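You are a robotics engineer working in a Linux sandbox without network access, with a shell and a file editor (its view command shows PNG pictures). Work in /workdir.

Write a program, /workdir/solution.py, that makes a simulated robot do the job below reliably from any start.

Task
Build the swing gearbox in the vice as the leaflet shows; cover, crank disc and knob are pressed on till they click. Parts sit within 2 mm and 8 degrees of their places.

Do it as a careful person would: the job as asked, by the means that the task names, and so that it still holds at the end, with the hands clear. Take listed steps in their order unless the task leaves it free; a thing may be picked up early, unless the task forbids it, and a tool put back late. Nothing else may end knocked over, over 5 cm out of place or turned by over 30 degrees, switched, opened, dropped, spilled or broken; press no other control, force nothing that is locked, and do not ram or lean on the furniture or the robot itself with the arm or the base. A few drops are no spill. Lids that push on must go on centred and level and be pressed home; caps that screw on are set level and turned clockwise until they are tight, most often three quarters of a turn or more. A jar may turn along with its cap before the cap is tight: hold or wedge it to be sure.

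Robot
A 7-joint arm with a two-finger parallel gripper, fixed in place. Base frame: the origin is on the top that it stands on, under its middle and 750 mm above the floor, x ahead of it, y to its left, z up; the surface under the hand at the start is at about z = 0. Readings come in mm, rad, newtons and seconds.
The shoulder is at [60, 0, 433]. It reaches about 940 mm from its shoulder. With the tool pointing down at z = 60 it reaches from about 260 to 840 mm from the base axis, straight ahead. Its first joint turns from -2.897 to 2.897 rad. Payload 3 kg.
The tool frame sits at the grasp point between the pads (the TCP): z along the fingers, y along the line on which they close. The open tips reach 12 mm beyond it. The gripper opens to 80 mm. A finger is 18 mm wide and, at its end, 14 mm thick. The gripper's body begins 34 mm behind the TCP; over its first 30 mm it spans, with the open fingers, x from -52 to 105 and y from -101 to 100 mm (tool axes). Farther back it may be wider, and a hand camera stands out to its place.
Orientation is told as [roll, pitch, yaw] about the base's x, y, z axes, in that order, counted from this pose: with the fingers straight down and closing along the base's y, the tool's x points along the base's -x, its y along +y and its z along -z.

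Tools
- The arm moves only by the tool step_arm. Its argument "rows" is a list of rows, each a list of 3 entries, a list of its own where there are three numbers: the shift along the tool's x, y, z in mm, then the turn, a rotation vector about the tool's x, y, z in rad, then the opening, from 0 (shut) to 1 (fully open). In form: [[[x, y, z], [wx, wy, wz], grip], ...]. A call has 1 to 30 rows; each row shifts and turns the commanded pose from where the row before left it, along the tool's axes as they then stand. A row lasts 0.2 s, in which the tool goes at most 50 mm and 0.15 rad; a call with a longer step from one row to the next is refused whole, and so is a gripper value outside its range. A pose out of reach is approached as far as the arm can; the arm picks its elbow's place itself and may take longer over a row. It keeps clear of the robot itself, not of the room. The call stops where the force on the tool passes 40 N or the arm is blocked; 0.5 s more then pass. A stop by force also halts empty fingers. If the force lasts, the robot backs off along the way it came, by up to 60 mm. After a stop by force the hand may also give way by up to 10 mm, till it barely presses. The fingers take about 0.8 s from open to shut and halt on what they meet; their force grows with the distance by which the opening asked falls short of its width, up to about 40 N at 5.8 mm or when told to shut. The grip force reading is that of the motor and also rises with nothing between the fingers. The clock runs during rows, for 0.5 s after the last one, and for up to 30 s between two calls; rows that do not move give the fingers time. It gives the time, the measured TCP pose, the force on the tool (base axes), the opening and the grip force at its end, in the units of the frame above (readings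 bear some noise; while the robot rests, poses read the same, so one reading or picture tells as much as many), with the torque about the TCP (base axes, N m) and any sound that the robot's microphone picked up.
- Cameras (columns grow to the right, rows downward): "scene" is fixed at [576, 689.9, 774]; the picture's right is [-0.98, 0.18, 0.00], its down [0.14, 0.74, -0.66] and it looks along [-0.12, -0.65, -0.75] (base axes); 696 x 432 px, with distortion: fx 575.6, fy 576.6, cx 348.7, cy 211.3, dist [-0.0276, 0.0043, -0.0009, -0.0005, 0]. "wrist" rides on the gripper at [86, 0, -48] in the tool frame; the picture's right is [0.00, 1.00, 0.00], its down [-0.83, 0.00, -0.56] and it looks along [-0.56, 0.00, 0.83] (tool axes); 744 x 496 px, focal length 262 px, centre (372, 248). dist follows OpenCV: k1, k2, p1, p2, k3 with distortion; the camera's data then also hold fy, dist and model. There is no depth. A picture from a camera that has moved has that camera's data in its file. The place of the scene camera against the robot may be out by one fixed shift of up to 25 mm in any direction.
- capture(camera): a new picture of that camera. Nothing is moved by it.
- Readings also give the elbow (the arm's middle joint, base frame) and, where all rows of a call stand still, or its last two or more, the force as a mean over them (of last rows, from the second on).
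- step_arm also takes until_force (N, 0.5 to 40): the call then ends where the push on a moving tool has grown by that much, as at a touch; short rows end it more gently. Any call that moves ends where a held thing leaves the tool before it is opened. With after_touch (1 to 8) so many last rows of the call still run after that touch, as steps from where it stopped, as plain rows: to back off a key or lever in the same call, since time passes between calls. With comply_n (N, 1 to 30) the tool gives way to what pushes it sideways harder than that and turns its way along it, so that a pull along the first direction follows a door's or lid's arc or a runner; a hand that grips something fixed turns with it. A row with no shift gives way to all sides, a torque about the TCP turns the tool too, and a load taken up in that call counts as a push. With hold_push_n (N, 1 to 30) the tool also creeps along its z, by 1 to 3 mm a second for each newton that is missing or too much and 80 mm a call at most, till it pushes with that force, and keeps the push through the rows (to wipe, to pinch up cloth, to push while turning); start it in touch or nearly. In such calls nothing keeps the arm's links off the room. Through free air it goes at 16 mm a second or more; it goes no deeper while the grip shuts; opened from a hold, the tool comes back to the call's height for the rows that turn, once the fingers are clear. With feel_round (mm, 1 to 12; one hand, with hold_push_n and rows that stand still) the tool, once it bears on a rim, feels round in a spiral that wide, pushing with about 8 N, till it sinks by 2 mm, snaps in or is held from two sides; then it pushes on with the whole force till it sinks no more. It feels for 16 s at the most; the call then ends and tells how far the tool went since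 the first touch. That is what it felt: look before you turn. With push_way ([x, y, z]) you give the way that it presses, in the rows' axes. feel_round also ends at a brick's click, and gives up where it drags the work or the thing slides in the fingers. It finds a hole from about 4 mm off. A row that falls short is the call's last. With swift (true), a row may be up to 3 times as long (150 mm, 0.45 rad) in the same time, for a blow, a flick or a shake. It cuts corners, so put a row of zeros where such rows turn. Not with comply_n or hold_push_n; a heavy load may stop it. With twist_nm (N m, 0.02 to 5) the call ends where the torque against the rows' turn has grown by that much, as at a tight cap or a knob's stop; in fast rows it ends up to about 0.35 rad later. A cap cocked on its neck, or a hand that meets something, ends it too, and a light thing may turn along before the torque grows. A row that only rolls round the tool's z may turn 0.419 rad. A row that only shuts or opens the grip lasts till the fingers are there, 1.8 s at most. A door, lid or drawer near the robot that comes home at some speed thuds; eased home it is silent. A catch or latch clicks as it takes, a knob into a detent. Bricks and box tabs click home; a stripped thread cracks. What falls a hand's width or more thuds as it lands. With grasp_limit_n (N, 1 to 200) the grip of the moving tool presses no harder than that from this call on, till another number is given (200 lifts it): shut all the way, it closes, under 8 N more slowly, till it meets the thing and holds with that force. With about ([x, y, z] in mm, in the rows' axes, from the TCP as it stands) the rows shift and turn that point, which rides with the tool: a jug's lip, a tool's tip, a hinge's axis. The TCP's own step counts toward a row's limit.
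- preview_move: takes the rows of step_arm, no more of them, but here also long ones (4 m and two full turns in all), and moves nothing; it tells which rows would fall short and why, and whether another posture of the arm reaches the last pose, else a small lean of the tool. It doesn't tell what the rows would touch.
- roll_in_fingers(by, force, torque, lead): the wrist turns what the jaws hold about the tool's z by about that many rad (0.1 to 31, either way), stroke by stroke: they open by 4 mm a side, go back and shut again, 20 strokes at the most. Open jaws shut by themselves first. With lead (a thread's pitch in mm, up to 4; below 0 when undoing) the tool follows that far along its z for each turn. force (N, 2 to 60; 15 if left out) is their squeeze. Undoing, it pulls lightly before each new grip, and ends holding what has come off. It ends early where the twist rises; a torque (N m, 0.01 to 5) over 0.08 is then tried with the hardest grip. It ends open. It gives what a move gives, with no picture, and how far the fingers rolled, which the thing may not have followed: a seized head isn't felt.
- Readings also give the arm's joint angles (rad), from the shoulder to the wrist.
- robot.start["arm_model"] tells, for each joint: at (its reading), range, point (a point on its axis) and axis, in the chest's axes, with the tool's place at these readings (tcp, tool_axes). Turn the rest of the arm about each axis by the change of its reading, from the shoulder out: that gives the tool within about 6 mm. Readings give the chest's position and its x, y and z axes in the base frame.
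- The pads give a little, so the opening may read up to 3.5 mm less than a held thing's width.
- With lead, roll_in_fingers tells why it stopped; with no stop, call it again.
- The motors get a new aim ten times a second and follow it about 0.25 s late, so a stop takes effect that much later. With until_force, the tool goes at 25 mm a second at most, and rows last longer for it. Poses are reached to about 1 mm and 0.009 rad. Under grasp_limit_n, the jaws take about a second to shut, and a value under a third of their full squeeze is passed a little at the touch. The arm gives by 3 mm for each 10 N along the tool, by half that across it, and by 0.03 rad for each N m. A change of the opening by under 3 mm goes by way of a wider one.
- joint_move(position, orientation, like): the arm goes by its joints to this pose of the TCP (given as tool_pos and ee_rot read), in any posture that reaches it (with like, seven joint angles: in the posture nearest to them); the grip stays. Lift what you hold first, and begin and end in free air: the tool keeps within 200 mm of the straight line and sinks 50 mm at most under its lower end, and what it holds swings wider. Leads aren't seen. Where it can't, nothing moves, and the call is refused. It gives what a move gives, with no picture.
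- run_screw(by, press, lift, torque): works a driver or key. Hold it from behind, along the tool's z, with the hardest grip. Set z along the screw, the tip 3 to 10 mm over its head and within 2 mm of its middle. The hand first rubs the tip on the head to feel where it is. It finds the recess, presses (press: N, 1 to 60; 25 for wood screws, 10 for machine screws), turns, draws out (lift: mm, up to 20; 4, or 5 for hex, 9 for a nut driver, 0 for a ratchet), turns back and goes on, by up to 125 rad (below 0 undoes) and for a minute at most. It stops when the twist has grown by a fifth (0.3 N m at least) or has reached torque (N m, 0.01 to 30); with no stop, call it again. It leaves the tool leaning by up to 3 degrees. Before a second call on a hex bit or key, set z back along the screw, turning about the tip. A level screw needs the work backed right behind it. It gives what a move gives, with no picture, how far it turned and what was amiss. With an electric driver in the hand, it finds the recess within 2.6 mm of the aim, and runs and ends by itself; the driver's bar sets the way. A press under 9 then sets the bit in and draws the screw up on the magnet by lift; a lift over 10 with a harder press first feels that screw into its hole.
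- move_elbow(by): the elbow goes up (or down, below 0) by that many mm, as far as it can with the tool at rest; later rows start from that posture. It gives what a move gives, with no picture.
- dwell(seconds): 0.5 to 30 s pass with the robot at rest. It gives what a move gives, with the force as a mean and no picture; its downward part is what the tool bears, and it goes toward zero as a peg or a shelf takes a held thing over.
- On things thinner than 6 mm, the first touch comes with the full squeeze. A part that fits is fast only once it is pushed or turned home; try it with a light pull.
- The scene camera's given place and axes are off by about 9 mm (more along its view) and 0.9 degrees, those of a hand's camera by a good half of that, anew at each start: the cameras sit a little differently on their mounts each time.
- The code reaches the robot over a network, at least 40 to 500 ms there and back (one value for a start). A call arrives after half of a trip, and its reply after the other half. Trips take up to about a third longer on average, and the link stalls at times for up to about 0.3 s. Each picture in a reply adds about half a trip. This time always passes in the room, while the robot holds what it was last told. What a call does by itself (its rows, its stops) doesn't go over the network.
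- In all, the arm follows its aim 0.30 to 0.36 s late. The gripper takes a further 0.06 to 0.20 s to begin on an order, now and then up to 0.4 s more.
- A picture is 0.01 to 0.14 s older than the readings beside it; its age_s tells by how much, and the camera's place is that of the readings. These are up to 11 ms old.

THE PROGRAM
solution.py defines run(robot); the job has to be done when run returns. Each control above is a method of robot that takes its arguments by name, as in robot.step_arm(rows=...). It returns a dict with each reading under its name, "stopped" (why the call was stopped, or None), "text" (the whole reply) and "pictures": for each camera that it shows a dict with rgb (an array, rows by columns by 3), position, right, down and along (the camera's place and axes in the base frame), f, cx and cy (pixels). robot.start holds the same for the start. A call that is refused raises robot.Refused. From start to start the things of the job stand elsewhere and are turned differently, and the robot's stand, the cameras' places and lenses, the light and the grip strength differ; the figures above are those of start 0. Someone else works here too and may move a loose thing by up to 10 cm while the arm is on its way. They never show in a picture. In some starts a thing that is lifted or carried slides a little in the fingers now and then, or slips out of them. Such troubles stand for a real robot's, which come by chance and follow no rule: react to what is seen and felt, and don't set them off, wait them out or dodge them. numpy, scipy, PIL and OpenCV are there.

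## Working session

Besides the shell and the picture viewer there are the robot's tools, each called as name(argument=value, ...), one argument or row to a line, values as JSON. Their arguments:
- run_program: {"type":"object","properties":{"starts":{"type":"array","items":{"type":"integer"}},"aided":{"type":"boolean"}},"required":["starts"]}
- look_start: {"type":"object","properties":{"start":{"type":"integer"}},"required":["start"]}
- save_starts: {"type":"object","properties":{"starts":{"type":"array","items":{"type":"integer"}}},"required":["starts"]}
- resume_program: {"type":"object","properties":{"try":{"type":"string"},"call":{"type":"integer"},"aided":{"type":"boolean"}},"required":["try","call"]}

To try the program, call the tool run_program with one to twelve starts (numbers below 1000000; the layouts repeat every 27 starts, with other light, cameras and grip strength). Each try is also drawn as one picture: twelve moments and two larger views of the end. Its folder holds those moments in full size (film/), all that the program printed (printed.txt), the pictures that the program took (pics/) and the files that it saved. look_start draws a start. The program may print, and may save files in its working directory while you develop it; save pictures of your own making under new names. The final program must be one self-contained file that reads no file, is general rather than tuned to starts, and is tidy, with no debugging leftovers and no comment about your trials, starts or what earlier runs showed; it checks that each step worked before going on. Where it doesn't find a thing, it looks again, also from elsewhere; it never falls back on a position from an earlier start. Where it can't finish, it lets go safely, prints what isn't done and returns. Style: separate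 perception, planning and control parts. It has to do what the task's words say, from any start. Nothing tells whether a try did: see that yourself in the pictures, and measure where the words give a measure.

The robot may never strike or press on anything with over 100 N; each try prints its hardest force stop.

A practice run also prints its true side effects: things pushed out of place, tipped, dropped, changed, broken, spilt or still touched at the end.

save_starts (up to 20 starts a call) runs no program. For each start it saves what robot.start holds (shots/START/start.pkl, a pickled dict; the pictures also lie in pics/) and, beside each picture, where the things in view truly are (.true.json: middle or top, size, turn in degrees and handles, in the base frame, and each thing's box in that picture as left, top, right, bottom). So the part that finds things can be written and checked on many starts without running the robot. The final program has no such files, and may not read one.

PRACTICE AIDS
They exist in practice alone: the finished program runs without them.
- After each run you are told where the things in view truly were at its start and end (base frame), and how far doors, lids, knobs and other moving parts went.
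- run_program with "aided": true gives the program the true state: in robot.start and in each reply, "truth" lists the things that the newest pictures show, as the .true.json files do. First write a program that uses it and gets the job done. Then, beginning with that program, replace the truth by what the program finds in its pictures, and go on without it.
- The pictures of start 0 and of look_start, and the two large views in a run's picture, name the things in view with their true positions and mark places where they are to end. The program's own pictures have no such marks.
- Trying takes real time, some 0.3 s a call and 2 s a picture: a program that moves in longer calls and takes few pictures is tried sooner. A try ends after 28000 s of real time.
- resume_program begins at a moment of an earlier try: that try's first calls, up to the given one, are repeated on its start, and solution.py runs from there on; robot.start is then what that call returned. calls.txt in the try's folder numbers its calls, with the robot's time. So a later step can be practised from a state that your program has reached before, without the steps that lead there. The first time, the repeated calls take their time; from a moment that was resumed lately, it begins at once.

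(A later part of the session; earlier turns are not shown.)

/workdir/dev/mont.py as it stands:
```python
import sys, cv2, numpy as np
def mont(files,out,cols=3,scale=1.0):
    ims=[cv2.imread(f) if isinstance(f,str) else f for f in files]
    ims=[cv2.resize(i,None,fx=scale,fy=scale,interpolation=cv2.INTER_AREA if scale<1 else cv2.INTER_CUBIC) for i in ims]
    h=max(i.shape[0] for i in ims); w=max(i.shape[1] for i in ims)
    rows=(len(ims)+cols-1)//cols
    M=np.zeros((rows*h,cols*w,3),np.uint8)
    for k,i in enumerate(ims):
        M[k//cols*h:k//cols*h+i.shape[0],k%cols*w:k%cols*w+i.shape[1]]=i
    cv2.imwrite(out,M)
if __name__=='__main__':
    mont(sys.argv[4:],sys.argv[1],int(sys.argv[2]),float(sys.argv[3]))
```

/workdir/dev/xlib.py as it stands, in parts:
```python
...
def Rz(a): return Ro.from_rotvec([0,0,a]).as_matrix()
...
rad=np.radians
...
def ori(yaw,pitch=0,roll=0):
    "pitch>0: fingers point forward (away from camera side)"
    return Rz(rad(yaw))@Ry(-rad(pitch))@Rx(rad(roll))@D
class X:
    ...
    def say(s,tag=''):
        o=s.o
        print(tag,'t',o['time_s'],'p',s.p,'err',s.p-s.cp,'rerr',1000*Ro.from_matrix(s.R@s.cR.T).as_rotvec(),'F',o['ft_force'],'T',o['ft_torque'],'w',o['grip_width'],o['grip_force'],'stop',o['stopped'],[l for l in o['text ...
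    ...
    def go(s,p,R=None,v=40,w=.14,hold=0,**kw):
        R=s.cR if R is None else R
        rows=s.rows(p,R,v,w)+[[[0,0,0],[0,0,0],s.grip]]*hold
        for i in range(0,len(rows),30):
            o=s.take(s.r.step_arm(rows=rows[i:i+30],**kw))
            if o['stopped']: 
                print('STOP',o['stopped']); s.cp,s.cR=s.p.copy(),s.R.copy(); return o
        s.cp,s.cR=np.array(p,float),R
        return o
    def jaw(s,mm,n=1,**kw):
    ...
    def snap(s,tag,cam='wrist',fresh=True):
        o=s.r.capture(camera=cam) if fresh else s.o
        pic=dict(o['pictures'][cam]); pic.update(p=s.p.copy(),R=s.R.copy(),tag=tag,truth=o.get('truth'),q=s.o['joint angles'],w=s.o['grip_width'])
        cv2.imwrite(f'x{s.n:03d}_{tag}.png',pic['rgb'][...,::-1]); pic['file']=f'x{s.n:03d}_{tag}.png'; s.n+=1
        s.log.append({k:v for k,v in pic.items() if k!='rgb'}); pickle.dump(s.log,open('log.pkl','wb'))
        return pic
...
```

View /workdir/runs/004_start4/film.png

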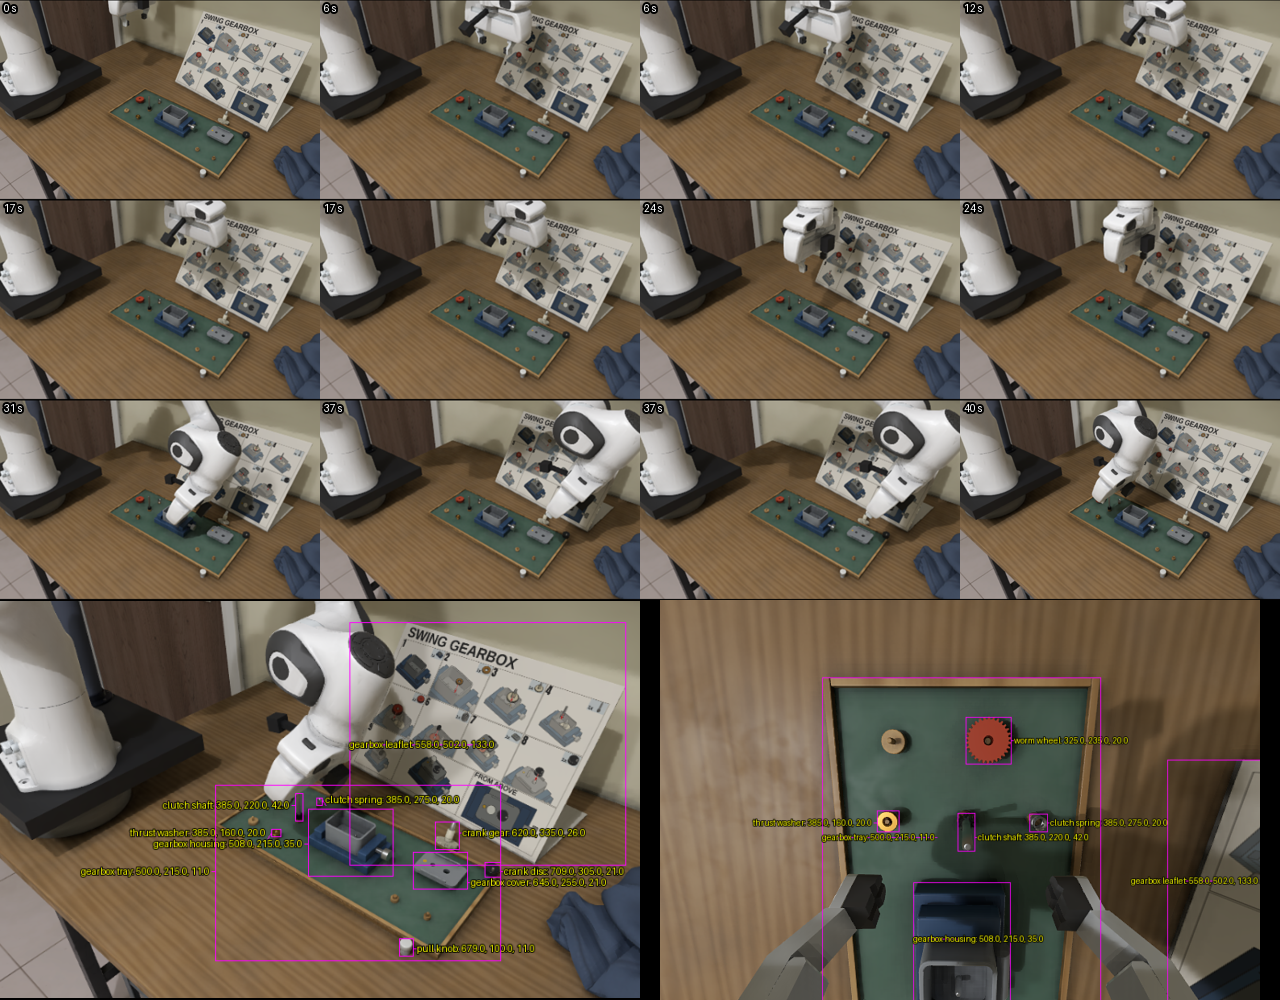

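```bash
cd /workdir; python - <<'E'
import pickle
for l in pickle.load(open('runs/004_start4/log.pkl','rb')): print(l['tag'],l['p'],l['q'])
E
python dev/mont.py v/a.png 2 1.3 runs/004_start4/film/04_17s.png runs/004_start4/film/08_31s.png runs/004_start4/x000_leaf.png  runs/004_start4/x009_top.png;python dev/mont.py v/b.png 2 1.3 runs/004_start4/x01*.png
```

```text
leaf [519.  261.6 275.3] [0.941, 0.164, -0.435, 2.353, 0.394, 0.571, -1.237]
leaf [513.6 275.7 275. ] [0.948, 0.166, -0.414, 2.351, 0.415, 0.56, -1.222]
leaf [514.1 275.5 275.2] [0.948, 0.168, -0.414, 2.349, 0.414, 0.56, -1.216]
leaf [515.2 275.3 274.9] [0.946, 0.171, -0.415, 2.346, 0.414, 0.562, -1.213]
leaf [515.8 275.5 274.2] [0.944, 0.173, -0.414, 2.346, 0.417, 0.56, -1.216]
leaf [516.5 275.1 273.9] [0.942, 0.175, -0.412, 2.344, 0.421, 0.56, -1.216]
leaf [515.8 276.1 273.1] [0.941, 0.175, -0.408, 2.347, 0.429, 0.553, -1.215]
leaf [516.2 276.2 272.8] [0.941, 0.176, -0.407, 2.346, 0.431, 0.552, -1.21]
leaf [521.2 263.9 265.5] [0.918, 0.192, -0.408, 2.347, 0.442, 0.548, -1.239]
top [508.3 214.9 215.8] [0.927, 0.459, -0.553, 2.08, 0.433, 1.127, 0.091]
housing [541.1 213.9  84.4] [0.771, 0.859, -0.435, 1.803, 0.574, 1.134, -0.012]
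housing [538.  214.1  80.4] [0.742, 0.784, -0.358, 1.927, 0.527, 0.922, 0.021]
cover [683.6 254.1  53.2] [0.527, 1.278, -0.314, 0.995, 0.463, 1.351, 0.161]
parts [403.4 218.7  93. ] [0.857, 0.548, -0.304, 2.346, 0.585, 0.744, 0.037]
```

View /workdir/v/a.png

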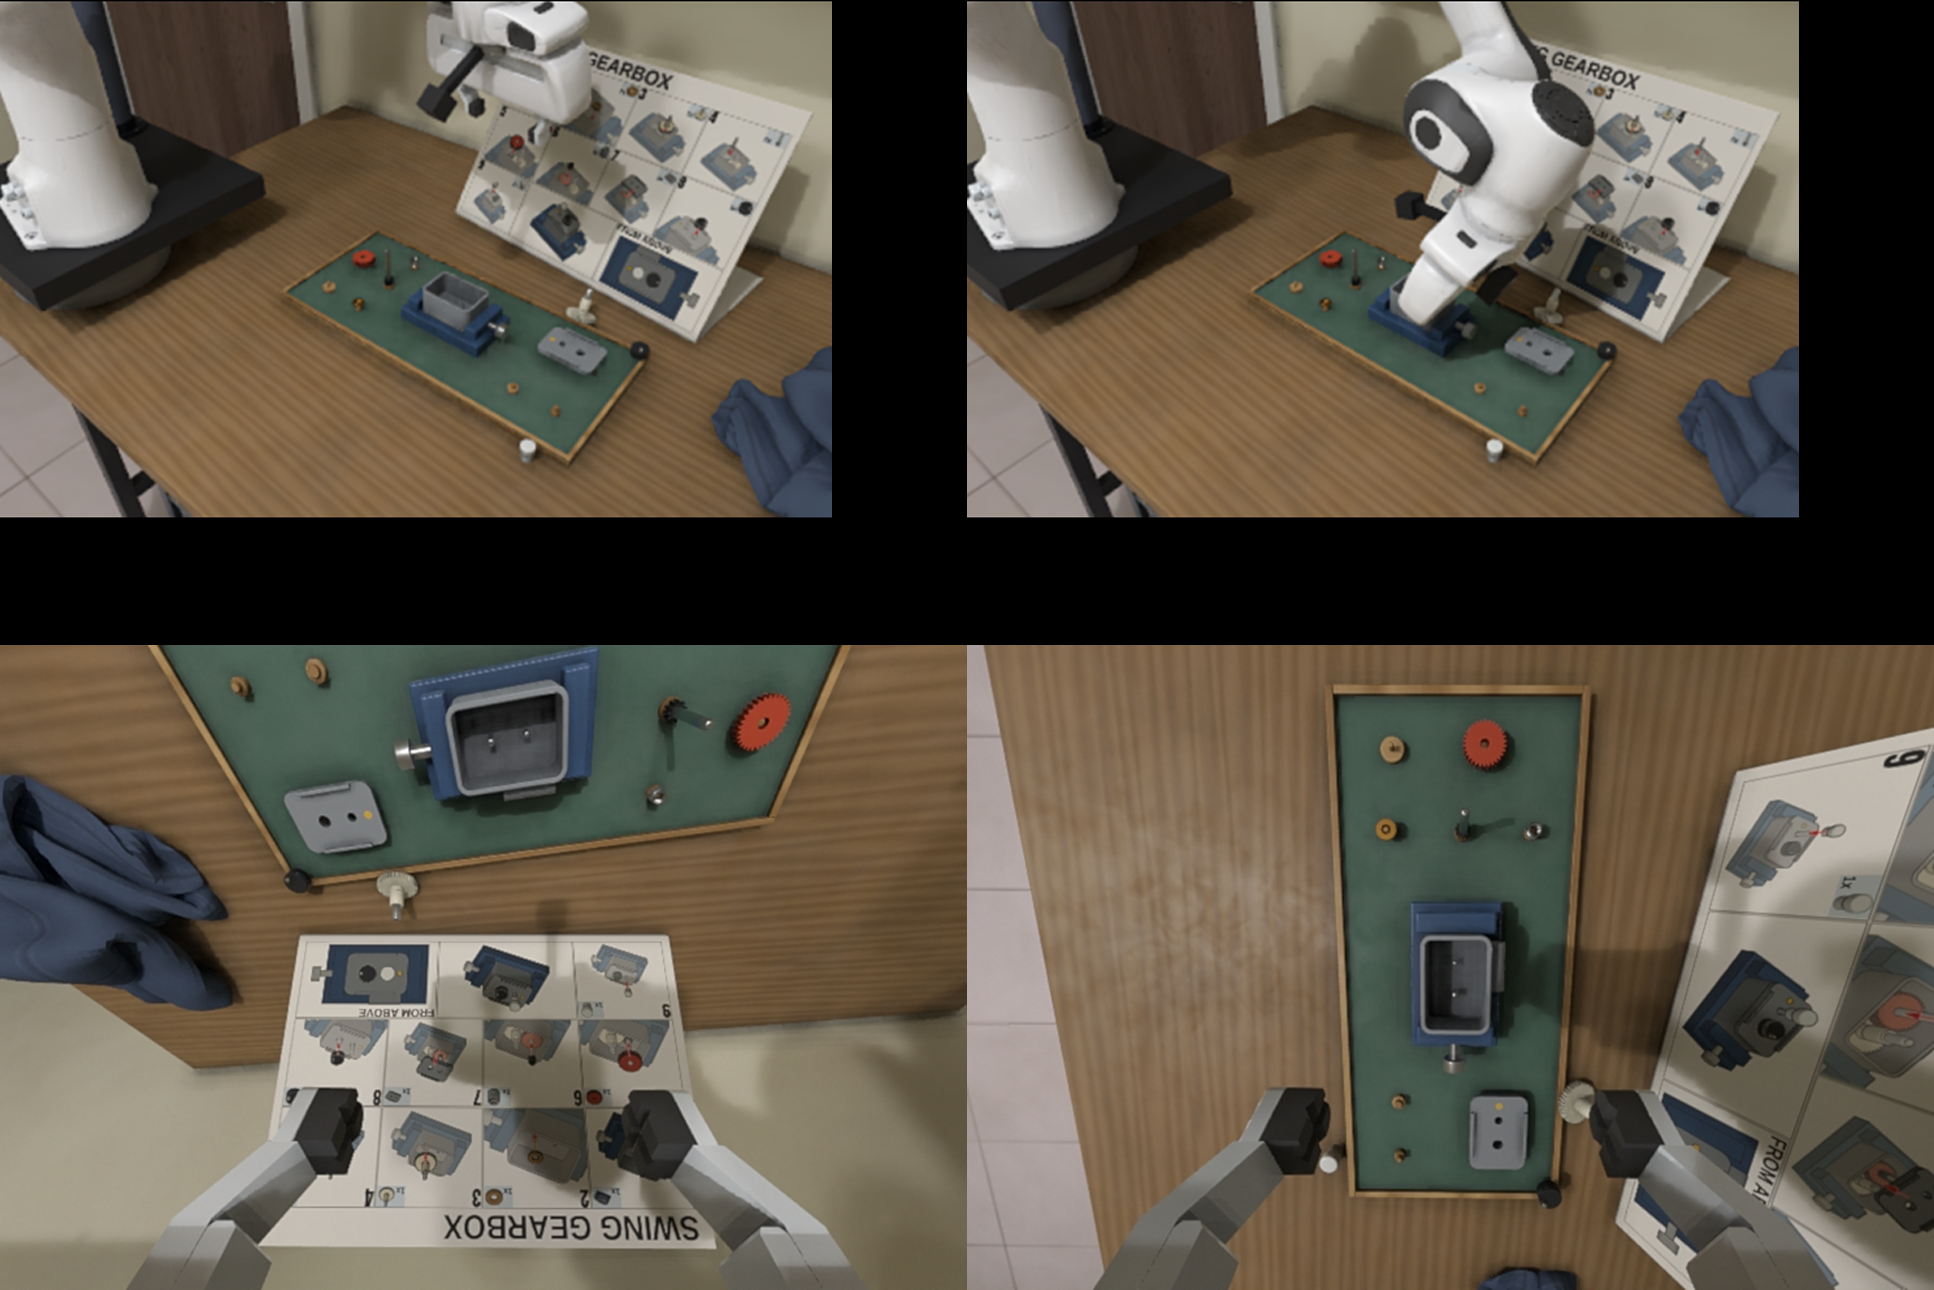

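View /workdir/v/b.png

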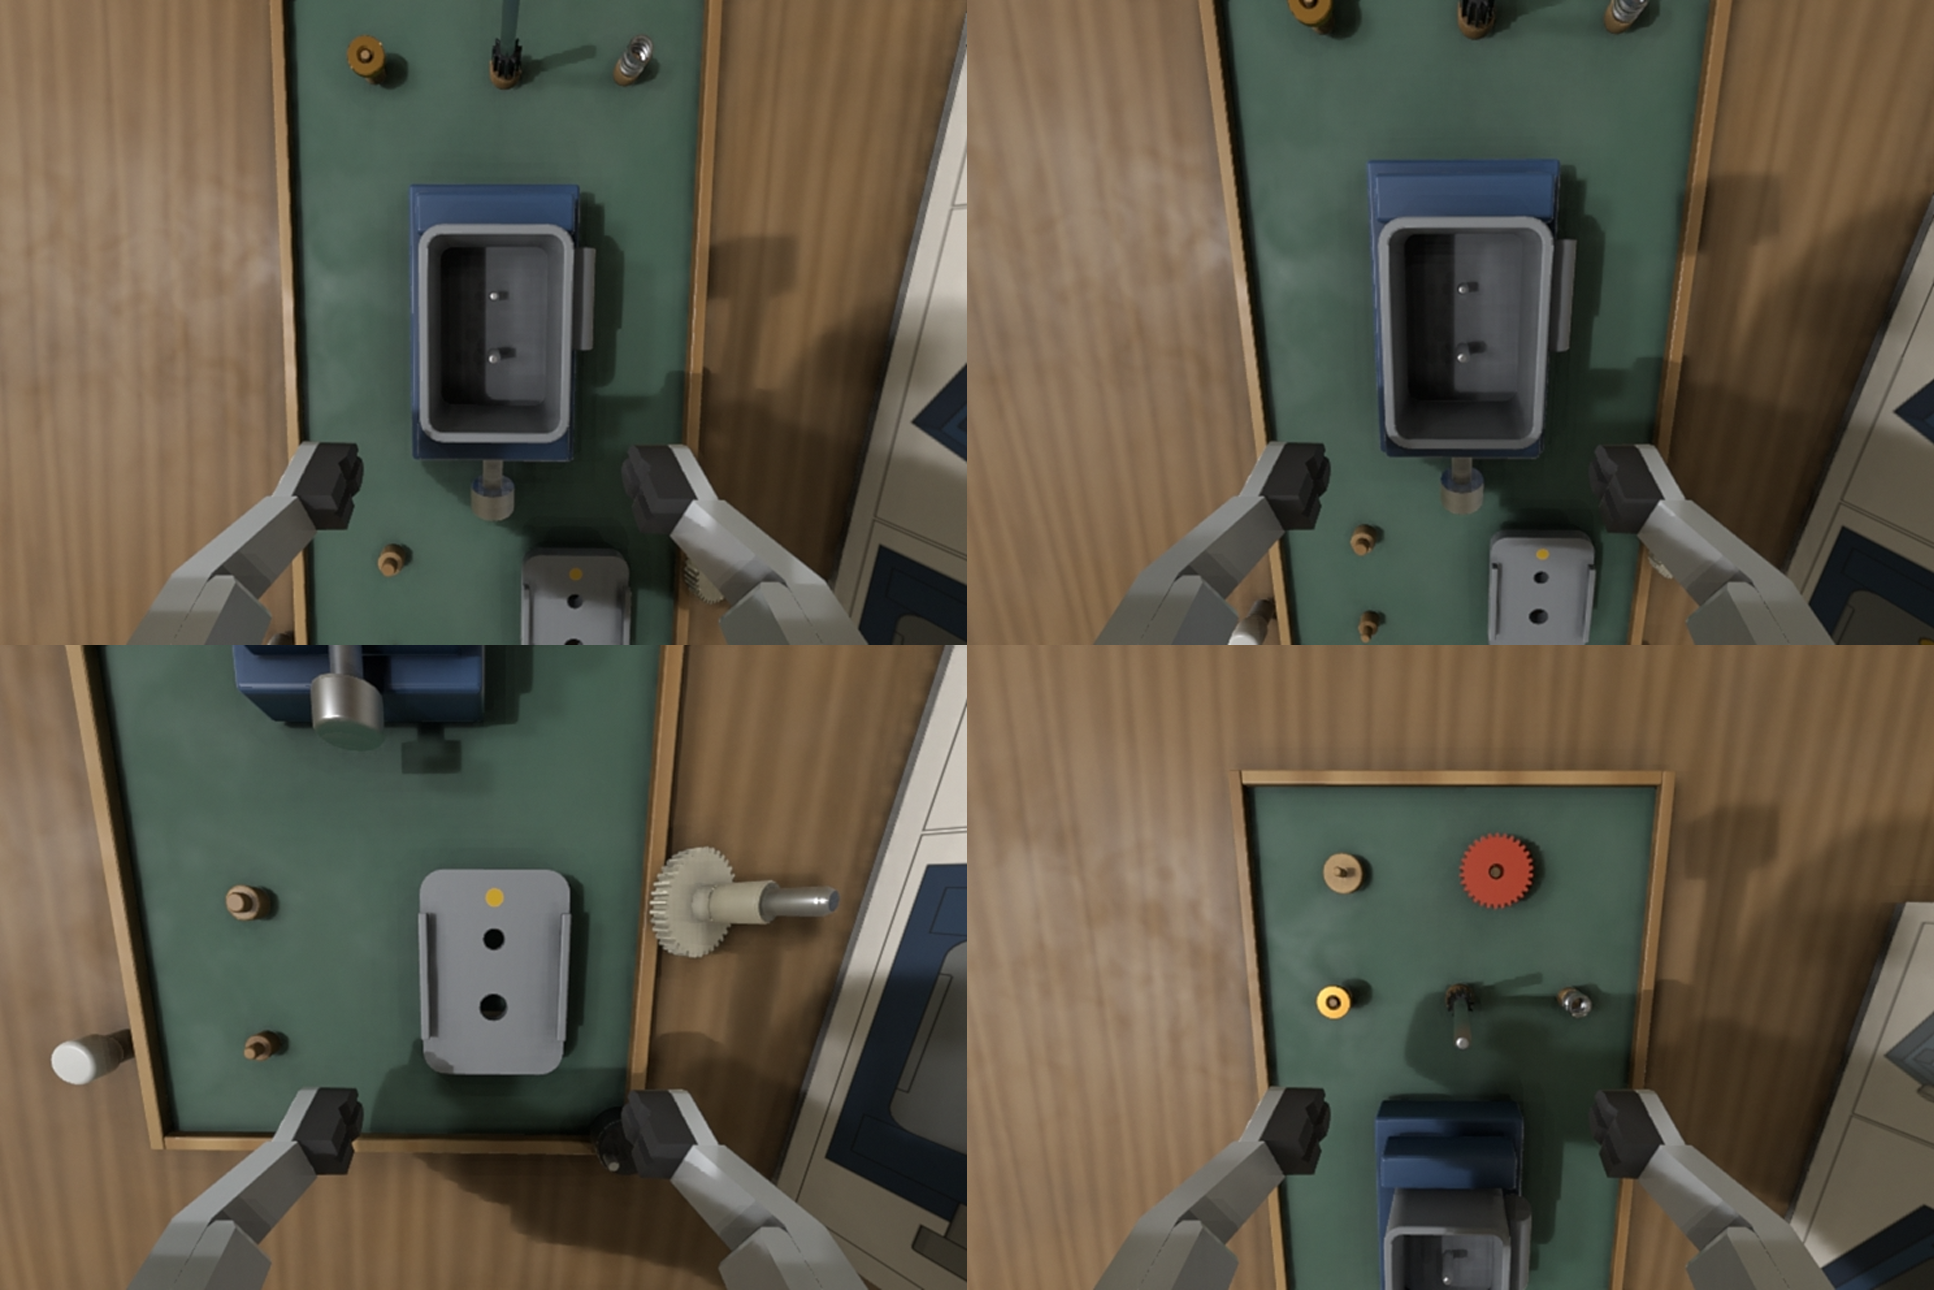

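```bash
cd /workdir; cat > dev/fk.py <<'E'
import numpy as np
from scipy.spatial.transform import Rotation as Ro
def fk(m,q):
    R=np.eye(3); t=np.zeros(3); P=[]
    for a,p,q0,qi in zip(m['axis'],m['point'],m['at'],q):
        a=np.array(a); p=np.array(p); P.append(R@p+t)
        Rj=Ro.from_rotvec(a/np.linalg.norm(a)*(qi-q0)).as_matrix()
        t=t+R@(p-Rj@p); R=R@Rj
    P.append(R@m['tcp']+t)
    return np.array(P)+[0,0,433],R@np.array(m['tool_axes']).T
E
python - <<'E'
import pickle,sys,numpy as np
sys.path.insert(0,'dev'); from fk import fk
m=pickle.load(open('shots/4/start.pkl','rb'))['arm_model']
for l in pickle.load(open('runs/004_start4/log.pkl','rb')): print(l['tag'],l['p'],fk(m,l['q'])[0][2:].round().tolist())
E
python dev/mont.py v/a.png 2 1.3 shots/19/pics/000_scene.png shots/26/pics/000_scene.png shots/12/pics/000_scene.png shots/13/pics/000_scene.png
```

```text
leaf [519.  261.6 275.3] [[90.0, 42.0, 745.0], [162.0, 81.0, 733.0], [428.0, 210.0, 474.0], [428.0, 210.0, 474.0], [517.0, 244.0, 374.0], [519.0, 262.0, 275.0]]
leaf [513.6 275.7 275. ] [[90.0, 42.0, 745.0], [161.0, 84.0, 732.0], [423.0, 220.0, 474.0], [423.0, 220.0, 474.0], [511.0, 257.0, 374.0], [514.0, 276.0, 275.0]]
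leaf [514.1 275.5 275.2] [[91.0, 43.0, 745.0], [161.0, 84.0, 732.0], [423.0, 221.0, 473.0], [423.0, 221.0, 473.0], [512.0, 257.0, 373.0], [514.0, 276.0, 275.0]]
leaf [515.2 275.3 274.9] [[91.0, 44.0, 744.0], [162.0, 85.0, 732.0], [425.0, 220.0, 473.0], [425.0, 220.0, 473.0], [513.0, 257.0, 373.0], [516.0, 275.0, 275.0]]
leaf [515.8 275.5 274.2] [[92.0, 44.0, 744.0], [162.0, 85.0, 731.0], [425.0, 220.0, 472.0], [425.0, 220.0, 472.0], [514.0, 256.0, 372.0], [516.0, 274.0, 274.0]]
leaf [516.5 275.1 273.9] [[92.0, 45.0, 744.0], [163.0, 85.0, 731.0], [426.0, 220.0, 472.0], [426.0, 220.0, 472.0], [514.0, 256.0, 372.0], [516.0, 275.0, 274.0]]
leaf [515.8 276.1 273.1] [[92.0, 44.0, 744.0], [163.0, 85.0, 731.0], [424.0, 221.0, 471.0], [424.0, 221.0, 471.0], [513.0, 257.0, 371.0], [516.0, 276.0, 273.0]]
leaf [516.2 276.2 272.8] [[93.0, 45.0, 744.0], [163.0, 86.0, 731.0], [424.0, 221.0, 471.0], [424.0, 221.0, 471.0], [513.0, 257.0, 371.0], [516.0, 277.0, 273.0]]
leaf [521.2 263.9 265.5] [[97.0, 48.0, 743.0], [168.0, 87.0, 729.0], [430.0, 213.0, 464.0], [430.0, 213.0, 464.0], [519.0, 245.0, 364.0], [521.0, 264.0, 265.0]]
top [508.3 214.9 215.8] [[144.0, 112.0, 716.0], [217.0, 136.0, 685.0], [516.0, 206.0, 440.0], [516.0, 206.0, 440.0], [550.0, 215.0, 306.0], [508.0, 215.0, 216.0]]
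housing [541.1 213.9  84.4] [[232.0, 167.0, 639.0], [291.0, 176.0, 583.0], [569.0, 215.0, 308.0], [569.0, 215.0, 308.0], [592.0, 214.0, 171.0], [542.0, 213.0, 84.0]]
housing [538.  214.1  80.4] [[225.0, 151.0, 657.0], [284.0, 166.0, 602.0], [537.0, 213.0, 305.0], [537.0, 213.0, 305.0], [576.0, 214.0, 172.0], [537.0, 214.0, 80.0]]
cover [683.6 254.1  53.2] [[322.0, 152.0, 524.0], [354.0, 142.0, 449.0], [693.0, 240.0, 277.0], [693.0, 240.0, 277.0], [726.0, 253.0, 143.0], [684.0, 253.0, 53.0]]
parts [403.4 218.7  93. ] [[168.0, 124.0, 703.0], [230.0, 159.0, 662.0], [411.0, 216.0, 318.0], [411.0, 216.0, 318.0], [446.0, 219.0, 183.0], [404.0, 219.0, 93.0]]
```

View /workdir/v/a.png

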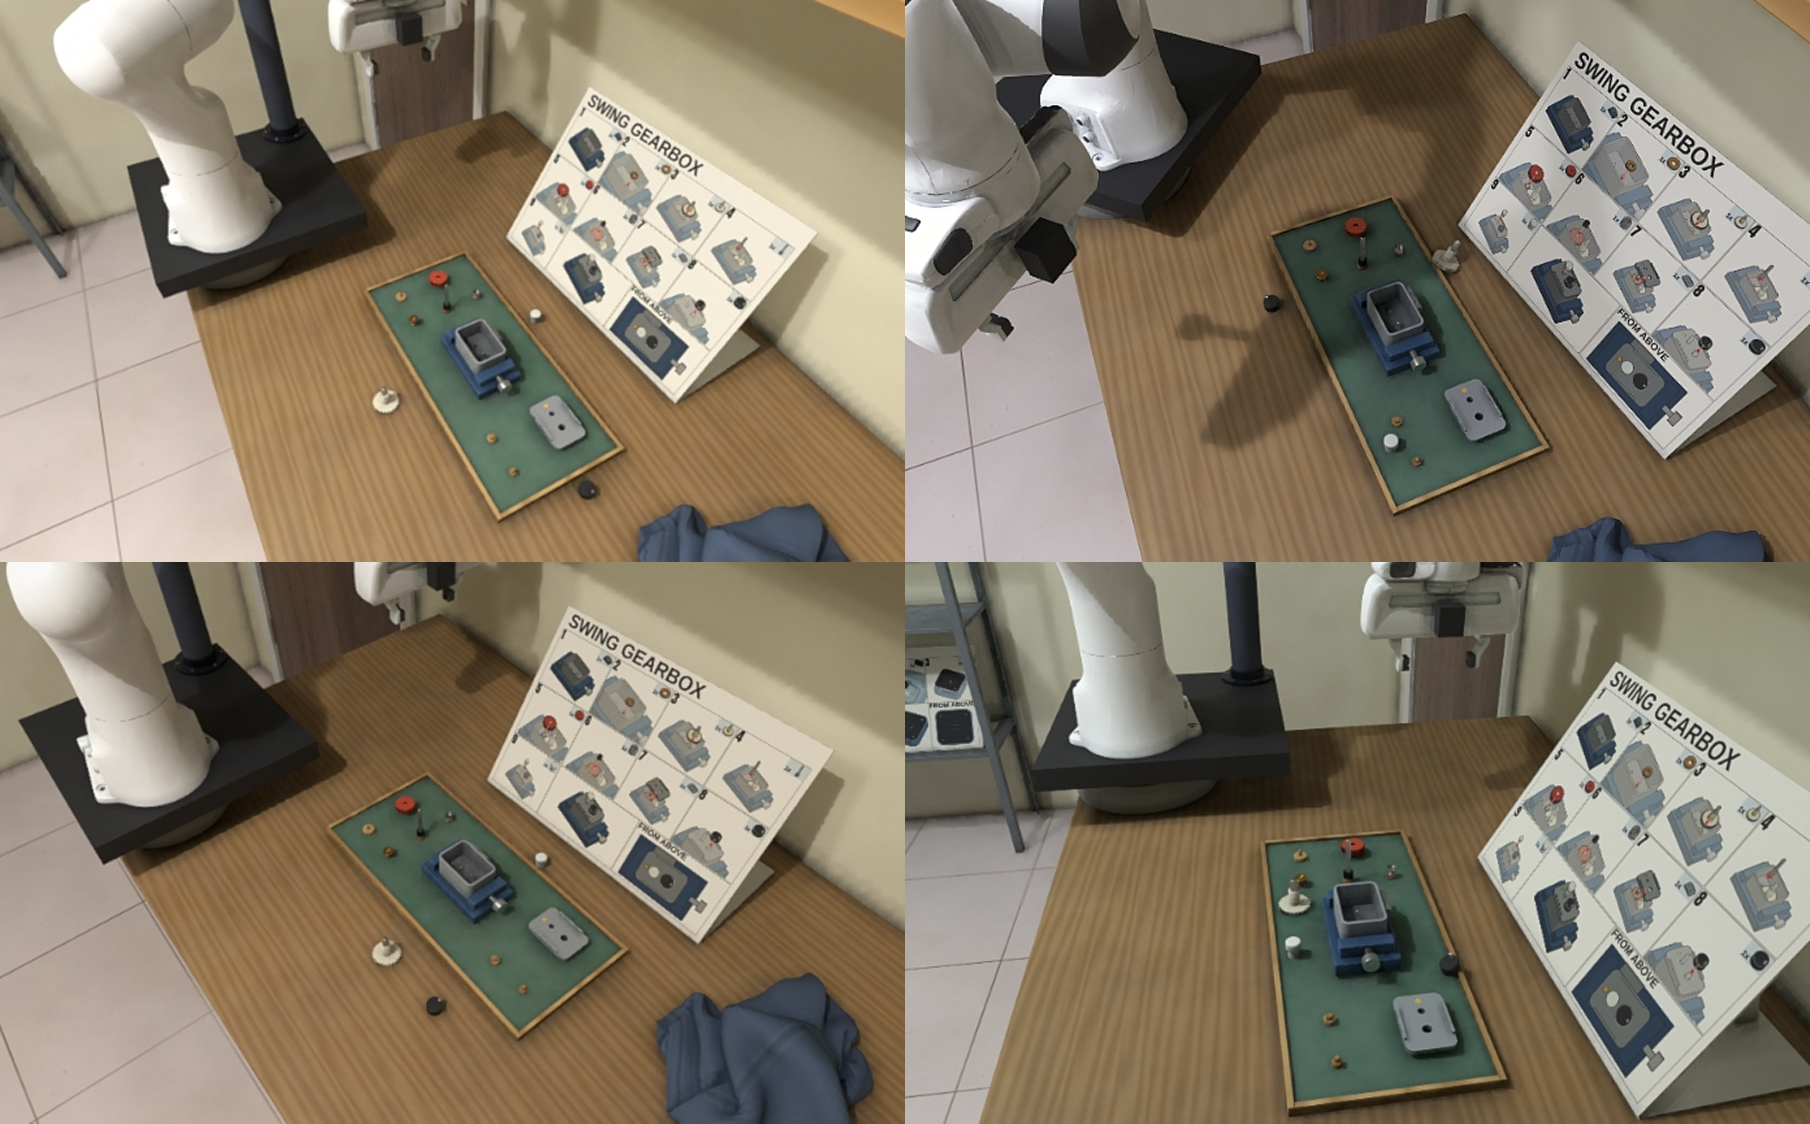

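```bash
cd /workdir; python - <<'E'
s=open('dev/xlib.py').read()
s=s.replace("print('STOP',o['stopped']); s.cp,s.cR=s.p.copy(),s.R.copy(); return o","print('STOP',o['stopped']); s.cp,s.cR=s.p.copy(),s.R.copy()\n                if 'blocked' in o['stopped']: raise RuntimeError(o['text'])\n                return o")
s+='''
def tray_of(robot):
    c=[t for t in robot.start['truth'] if t['name']=='gearbox cover'][0]
    A=Rz(rad(c['yaw'])); C=np.array(c['centre'])*[1,1,0]-A@[145,40,0]
    return c['yaw'],(lambda *p: C+A@np.array(p,float))
'''
open('dev/xlib.py','w').write(s)
E
cat > dev/e1.py <<'E'
def run(robot):
    x=X(robot); ty,T=tray_of(robot)
    x.go(T(-50,-200,300),ori(ty+60,0))
    x.go(T(-50,-150,300),ori(ty+60,60)); x.say(); x.snap('up')
    x.go(T(50,-200,380),ori(ty+70,65)); x.say(); x.snap('up')
    x.go(T(-50,-80,250),ori(ty+70,65)); x.say(); x.snap('up')
    x.go(T(-50,-50,150),ori(ty+80,40)); x.say(); x.snap('up')
    x.go(T(-100,80,130),ori(ty+80,45),v=20); x.say(); x.snap('leaf')
E
cat dev/xlib.py dev/e1.py > solution.py
```

```text
(no output)
```

run_program(
  starts=[16],
  aided=true,
)

```text
start 16: the program ran to its end; ended at 15 s after 11 calls; force stops 0; side effects: none; picture: runs/005_start16/film.png
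truly, at the start (base frame, mm): thrust washer middle [385.0, -88.0, 20.0], turned -45.0 degrees; crank gear middle [555.0, 6.0, 21.0], turned -19.0 degrees; clutch shaft middle [428.0, -46.0, 42.0], turned -45.0 degrees; worm wheel middle [396.0, 7.0, 20.0], turned -45.0 degrees; clutch spring middle [467.0, -7.0, 20.0], turned -45.0 degrees; gearbox cover middle [636.0, -205.0, 21.0], turned -45.0 degrees; crank disc middle [504.0, -254.0, 19.0], turned -57.0 degrees; pull knob middle [436.0, -158.0, 19.0], turned 10.0 degrees; gearbox housing middle [511.0, -136.0, 35.0], turned -45.0 degrees; gearbox tray middle [506.0, -131.0, 11.0], turned -45.0 degrees; gearbox leaflet middle [729.0, 63.0, 133.0], turned -42.0 degrees
truly, at the end (base frame, mm): thrust washer middle [385.0, -88.0, 20.0], turned -45.0 degrees; crank gear middle [555.0, 6.0, 21.0], turned -19.0 degrees; clutch shaft middle [428.0, -46.0, 42.0], turned -45.0 degrees; worm wheel middle [396.0, 7.0, 20.0], turned -45.0 degrees; clutch spring middle [467.0, -7.0, 20.0], turned -45.0 degrees; gearbox cover middle [636.0, -205.0, 21.0], turned -45.0 degrees; crank disc middle [504.0, -254.0, 19.0], turned -57.0 degrees; pull knob middle [436.0, -158.0, 19.0], turned 10.0 degrees; gearbox housing middle [511.0, -136.0, 35.0], turned -45.0 degrees; gearbox tray middle [506.0, -131.0, 11.0], turned -45.0 degrees; gearbox leaflet middle [729.0, 63.0, 133.0], turned -42.0 degrees
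 t 4.6 p [ 363.5 -201.4  300.1] err [-0.26  0.06  0.1 ] rerr [-0.05  0.19 -1.8 ] F [0.2, -0.1, 0.1] T [0.04, 0.0, 0.02] w 79.9 0.0 stop None []
 t 6.9 p [ 399.3 -308.5  380.5] err [ 0.18 -0.97  0.5 ] rerr [-0.2   0.42  1.67] F [0.3, -0.2, 0.7] T [-0.02, 0.02, 0.01] w 79.9 0.1 stop None []
 t 9.6 p [ 413.1 -152.6  251.3] err [-0.16 -0.63  1.3 ] rerr [-0.96  0.06 -0.14] F [-0.7, 0.0, -0.3] T [-0.02, 0.03, 0.03] w 79.9 0.1 stop None []
 t 11.7 p [ 434.7 -130.9  151.1] err [ 0.23 -0.15  1.1 ] rerr [-0.18 -2.41  1.85] F [0.7, 0.0, 0.2] T [0.0, 0.0, -0.01] w 79.9 0.0 stop None []
 t 14.9 p [490.   -5.3 131.2] err [-1.04 -1.83  1.2 ] rerr [ 0.93  1.14 -0.45] F [0.5, 0.7, -0.4] T [0.01, 0.03, 0.03] w 79.9 0.2 stop None []
```

```bash
cd /workdir; python dev/mont.py v/a.png 2 1.3 runs/005*/x00[0124]*.png
```

```text
(no output)
```

View /workdir/v/a.png

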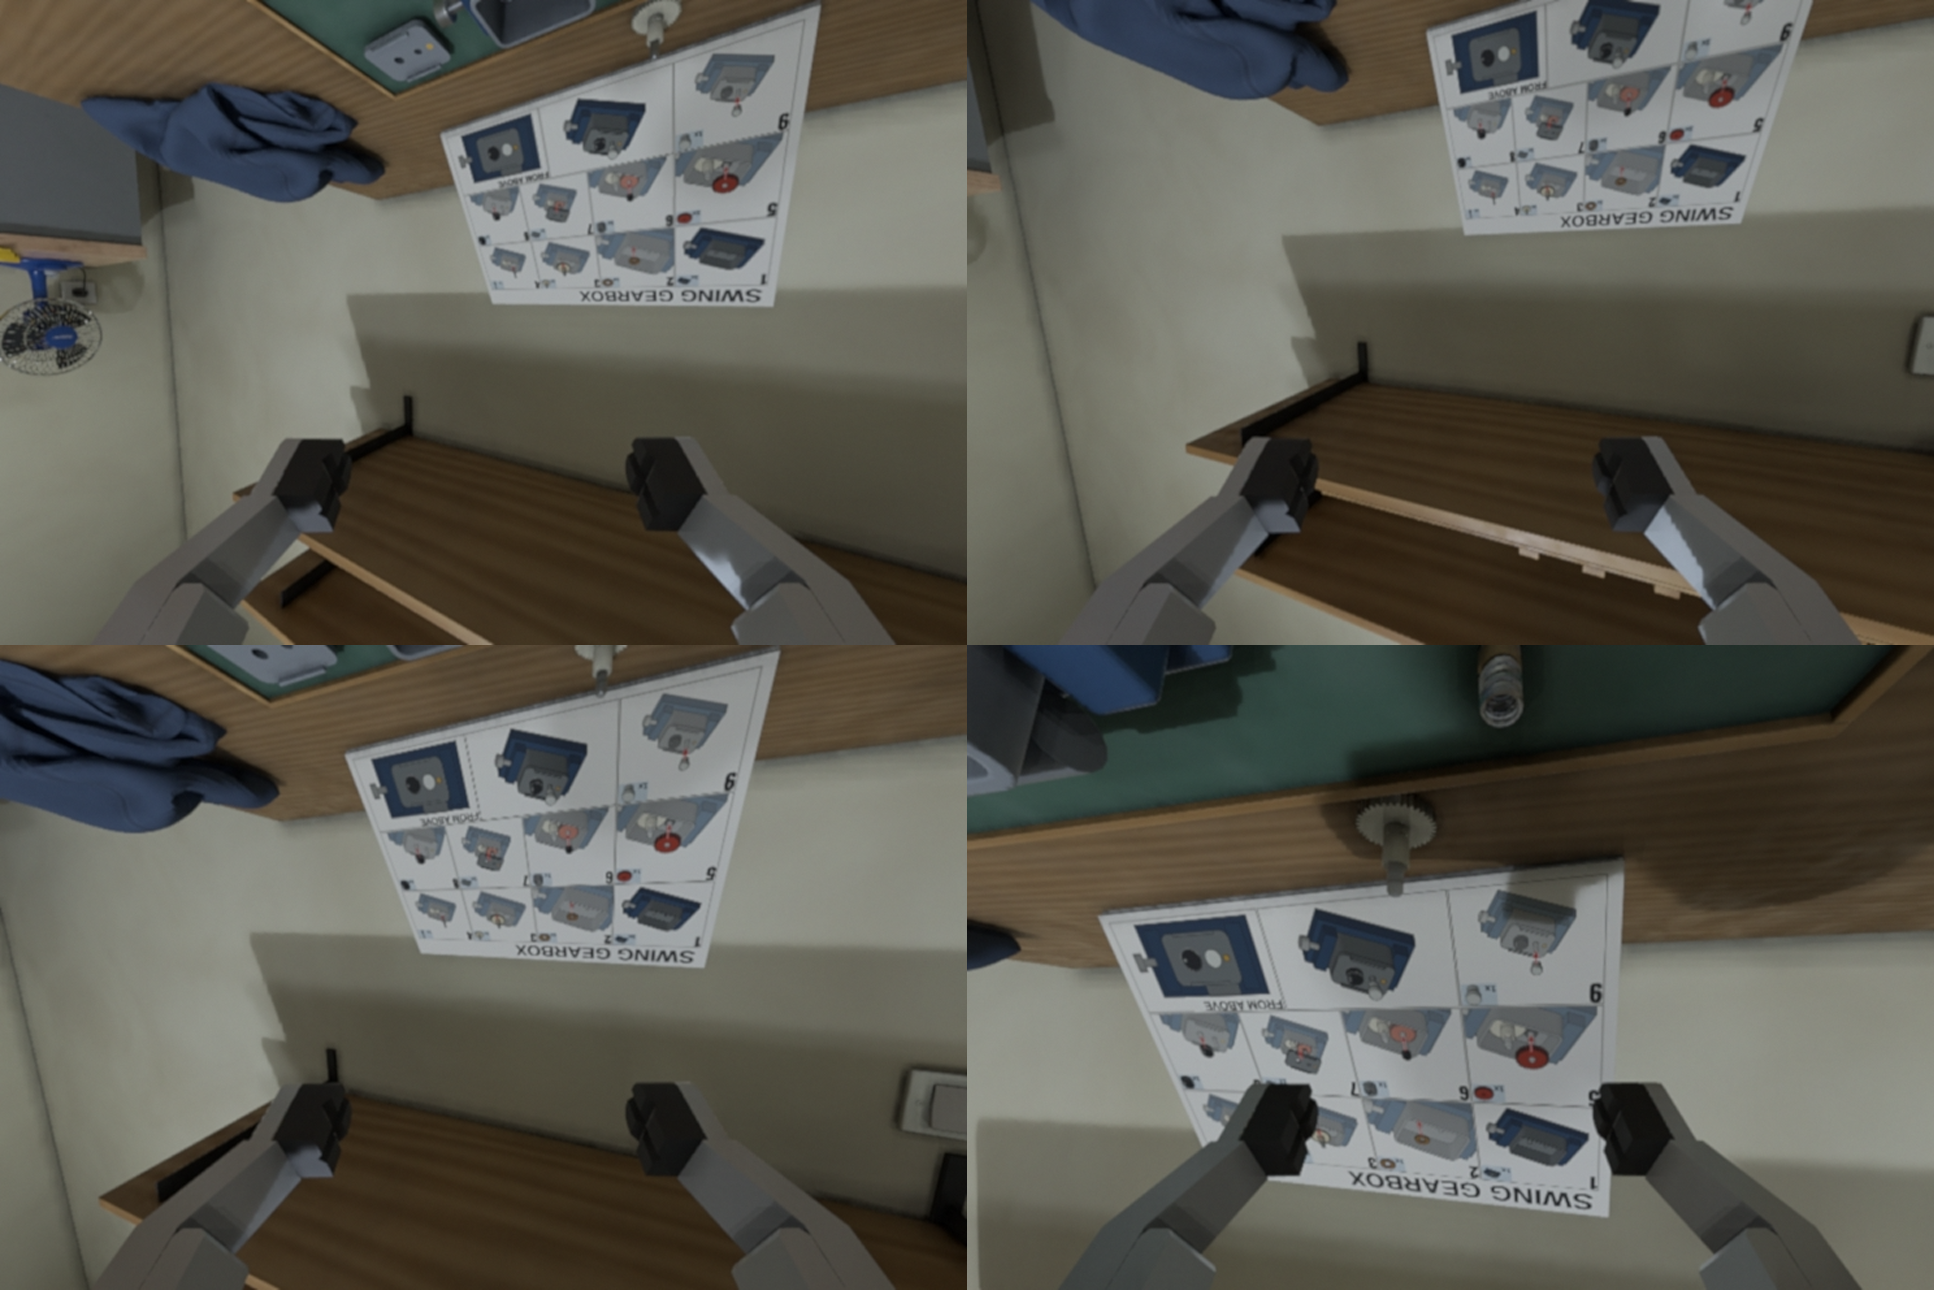

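```bash
cd /workdir; cat > dev/g.py <<'E'
import numpy as np,pickle,cv2,glob
from scipy.spatial.transform import Rotation as Ro
np.set_printoptions(precision=2,suppress=True,linewidth=200)
def load(run):
    d=glob.glob(f'/workdir/runs/{run}*')[0]
    L=pickle.load(open(d+'/log.pkl','rb'))
    for l in L: l['rgb']=cv2.imread(d+'/'+l['file'])[...,::-1].copy()
    return L
def ray(l,u,v):
    d=l['right']*(u-l['cx'])/l['f']+l['down']*(v-l['cy'])/l['f']+l['along']
    return l['position'],d/np.linalg.norm(d)
def tri(rays):
    A=sum(np.eye(3)-np.outer(d,d) for o,d in rays); b=sum((np.eye(3)-np.outer(d,d))@o for o,d in rays)
    p=np.linalg.solve(A,b); return p,[round(np.linalg.norm(np.cross(p-o,d)),1) for o,d in rays]
def Rz(a): return Ro.from_rotvec([0,0,np.radians(a)]).as_matrix()
E
python - <<'E'
import sys; sys.path.insert(0,'dev')
from g import *
L=load('005'); tf=lambda p:Rz(45)@(p-[505.6,-130.8,0])
for pts in([(234,496),(219,446),(99,553)],[(408,397),(395,343),(331,405)]):
    p,e=tri([ray(L[i],u/1.3,v/1.3) for i,(u,v) in enumerate(pts)]); print(tf(p),e)
    if pts[0][0]==234: z=p[2]
for i,u,v in[(0,490,643),(0,310,535),(1,1933-967,636),(1,1330-967,484),(1,1933-967,452),(1,1370-967,384),(2,278,1288-645)]:
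    o,d=ray(L[i],u/1.3,v/1.3); print(tf(o+d*(z-o[2])/d[2]))
for s,pts,c,y in[(19,[(790,0),(904,38)],[450,265,0],0),(26,[(1757-905,0),(904,40)],[505.6,-130.8,0],-45)]:
    l=pickle.load(open(f'shots/{s}/start.pkl','rb'))['pictures']['scene']
    for u,v in pts:
        o,d=ray(l,u/1.3,v/1.3); print(s,Rz(-y)@(o+d*(z-o[2])/d[2]-c))
E
```

```text
[625.05  72.7  619.35] [np.float64(2.5), np.float64(1.0), np.float64(1.6)]
[518.5  434.21 508.69] [np.float64(0.6), np.float64(0.5), np.float64(0.7)]
[ 72.2   73.12 619.35]
[397.11  78.71 619.35]
[-264.56   75.43  619.35]
[329.02  71.76 619.35]
[-536.12  471.11  619.35]
[509.53 447.7  619.35]
[258.44  72.2  619.35]
19 [244.66  19.54 619.35]
19 [300.65  31.58 619.35]
26 [240.69  69.18 619.35]
26 [276.39  69.42 619.35]
```

```bash
cd /workdir; cat >> dev/xlib.py <<'E'
class Kin:
    def __init__(s,m):
        s.at=np.array(m['at']); s.ax=np.array(m['axis']); s.ax/=np.linalg.norm(s.ax,axis=1)[:,None]
        s.pt=np.array(m['point'])+[0,0,433]; s.tcp=np.array(m['tcp'])+[0,0,433]; s.R0=np.array(m['tool_axes']).T; s.rng=np.array(m['range'])
    def fk(s,q):
        R=np.eye(3); t=np.zeros(3); P=[]; A=[]
        Rs=Ro.from_rotvec(s.ax*(np.array(q)-s.at)[:,None]).as_matrix()
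        for a,p,Rj in zip(s.ax,s.pt,Rs):
            P.append(R@p+t); A.append(R@a); t=t+R@(p-Rj@p); R=R@Rj
        return np.array(P),np.array(A),R@s.tcp+t,R@s.R0
    def ik(s,q,p,R,q3=None,it=40):
        q=np.array(q,float)
        for _ in range(it):
            P,A,pp,RR=s.fk(q)
            J=np.vstack([np.cross(A,pp-P).T/1000,A.T]); e=np.r_[(p-pp)/1000,Ro.from_matrix(R@RR.T).as_rotvec()]
            if q3 is not None: J=np.vstack([J,np.eye(7)[2]]); e=np.r_[e,q3-q[2]]
            if abs(e).max()<1e-5: break
            dq=J.T@np.linalg.solve(J@J.T+1e-6*np.eye(len(e)),e); q+=dq*min(1,.3/abs(dq).max())
        return q
E
python - <<'E'
import sys; sys.path.insert(0,'dev')
from xlib import *
for s,run,pre in[(4,'004_start4',[([253.7,279.8,306.8],ori(0)),([500,200,300],ori(82))]),(16,'005_start16',[([328.4,-236.8,300],ori(15))])]:
    st=pickle.load(open(f'shots/{s}/start.pkl','rb')); K=Kin(st['arm_model']); q=np.array(st['joint angles'])
    L=pickle.load(open(f'runs/{run}/log.pkl','rb'))
    def track(q,p,R):
        _,_,p0,R0=K.fk(q); rv=Ro.from_matrix(R0.T@R).as_rotvec()
        for t in np.linspace(0,1,20): q=K.ik(q,p0+t*(p-p0),R0@Ro.from_rotvec(t*rv).as_matrix())
        return q
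    for p,R in pre: q=track(q,np.array(p),R)
    for l in L:
        q=track(q,l['p'],l['R']); print(q,np.array(l['q'])); q=np.array(l['q'])
E
```

```text
[ 0.99  0.17 -0.48  2.35  0.41  0.57 -1.25] [ 0.94  0.16 -0.43  2.35  0.39  0.57 -1.24]
[ 0.95  0.17 -0.42  2.35  0.42  0.56 -1.22] [ 0.95  0.17 -0.41  2.35  0.41  0.56 -1.22]
[ 0.95  0.17 -0.42  2.35  0.41  0.56 -1.22] [ 0.95  0.17 -0.41  2.35  0.41  0.56 -1.22]
[ 0.95  0.17 -0.42  2.35  0.41  0.56 -1.21] [ 0.95  0.17 -0.41  2.35  0.41  0.56 -1.21]
[ 0.94  0.17 -0.41  2.35  0.42  0.56 -1.22] [ 0.94  0.17 -0.41  2.35  0.42  0.56 -1.22]
[ 0.94  0.18 -0.41  2.34  0.42  0.56 -1.22] [ 0.94  0.17 -0.41  2.34  0.42  0.56 -1.22]
[ 0.94  0.18 -0.41  2.35  0.43  0.55 -1.21] [ 0.94  0.17 -0.41  2.35  0.43  0.55 -1.22]
[ 0.94  0.18 -0.41  2.35  0.43  0.55 -1.21] [ 0.94  0.18 -0.41  2.35  0.43  0.55 -1.21]
[ 0.92  0.19 -0.41  2.35  0.44  0.55 -1.24] [ 0.92  0.19 -0.41  2.35  0.44  0.55 -1.24]
[ 0.97  0.47 -0.6   2.08  0.46  1.14  0.07] [ 0.93  0.46 -0.55  2.08  0.43  1.13  0.09]
[ 0.77  0.86 -0.43  1.8   0.57  1.13 -0.01] [ 0.77  0.86 -0.43  1.8   0.57  1.13 -0.01]
[ 0.82  0.81 -0.44  1.92  0.61  0.95 -0.03] [ 0.74  0.78 -0.36  1.93  0.53  0.92  0.02]
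[ 0.53  1.28 -0.32  1.    0.47  1.35  0.16] [ 0.53  1.28 -0.31  0.99  0.46  1.35  0.16]
[ 0.86  0.55 -0.31  2.35  0.59  0.75  0.04] [ 0.86  0.55 -0.3   2.35  0.58  0.74  0.04]
[ 0.3  -1.04 -1.5   3.08  0.23  0.03 -1.7 ] [ 0.31 -0.98 -1.33  3.03  0.79  0.07 -2.1 ]
[ 0.36 -0.79 -1.38  2.61  0.63  0.63 -1.96] [ 0.36 -0.79 -1.38  2.62  0.62  0.62 -1.95]
[ 0.71 -1.19 -1.67  2.93  0.77 -0.06 -2.34] [ 0.71 -1.19 -1.67  2.93  0.77 -0.06 -2.34]
[ 1.31 -0.91 -1.92  2.75  0.82 -0.2  -2.27] [ 1.31 -0.91 -1.93  2.76  0.78 -0.2  -2.24]
[ 1.62 -1.41 -1.97  2.7   0.61 -0.68 -2.15] [ 1.81 -1.05 -2.23  2.76 -0.04 -0.58 -1.39]
```

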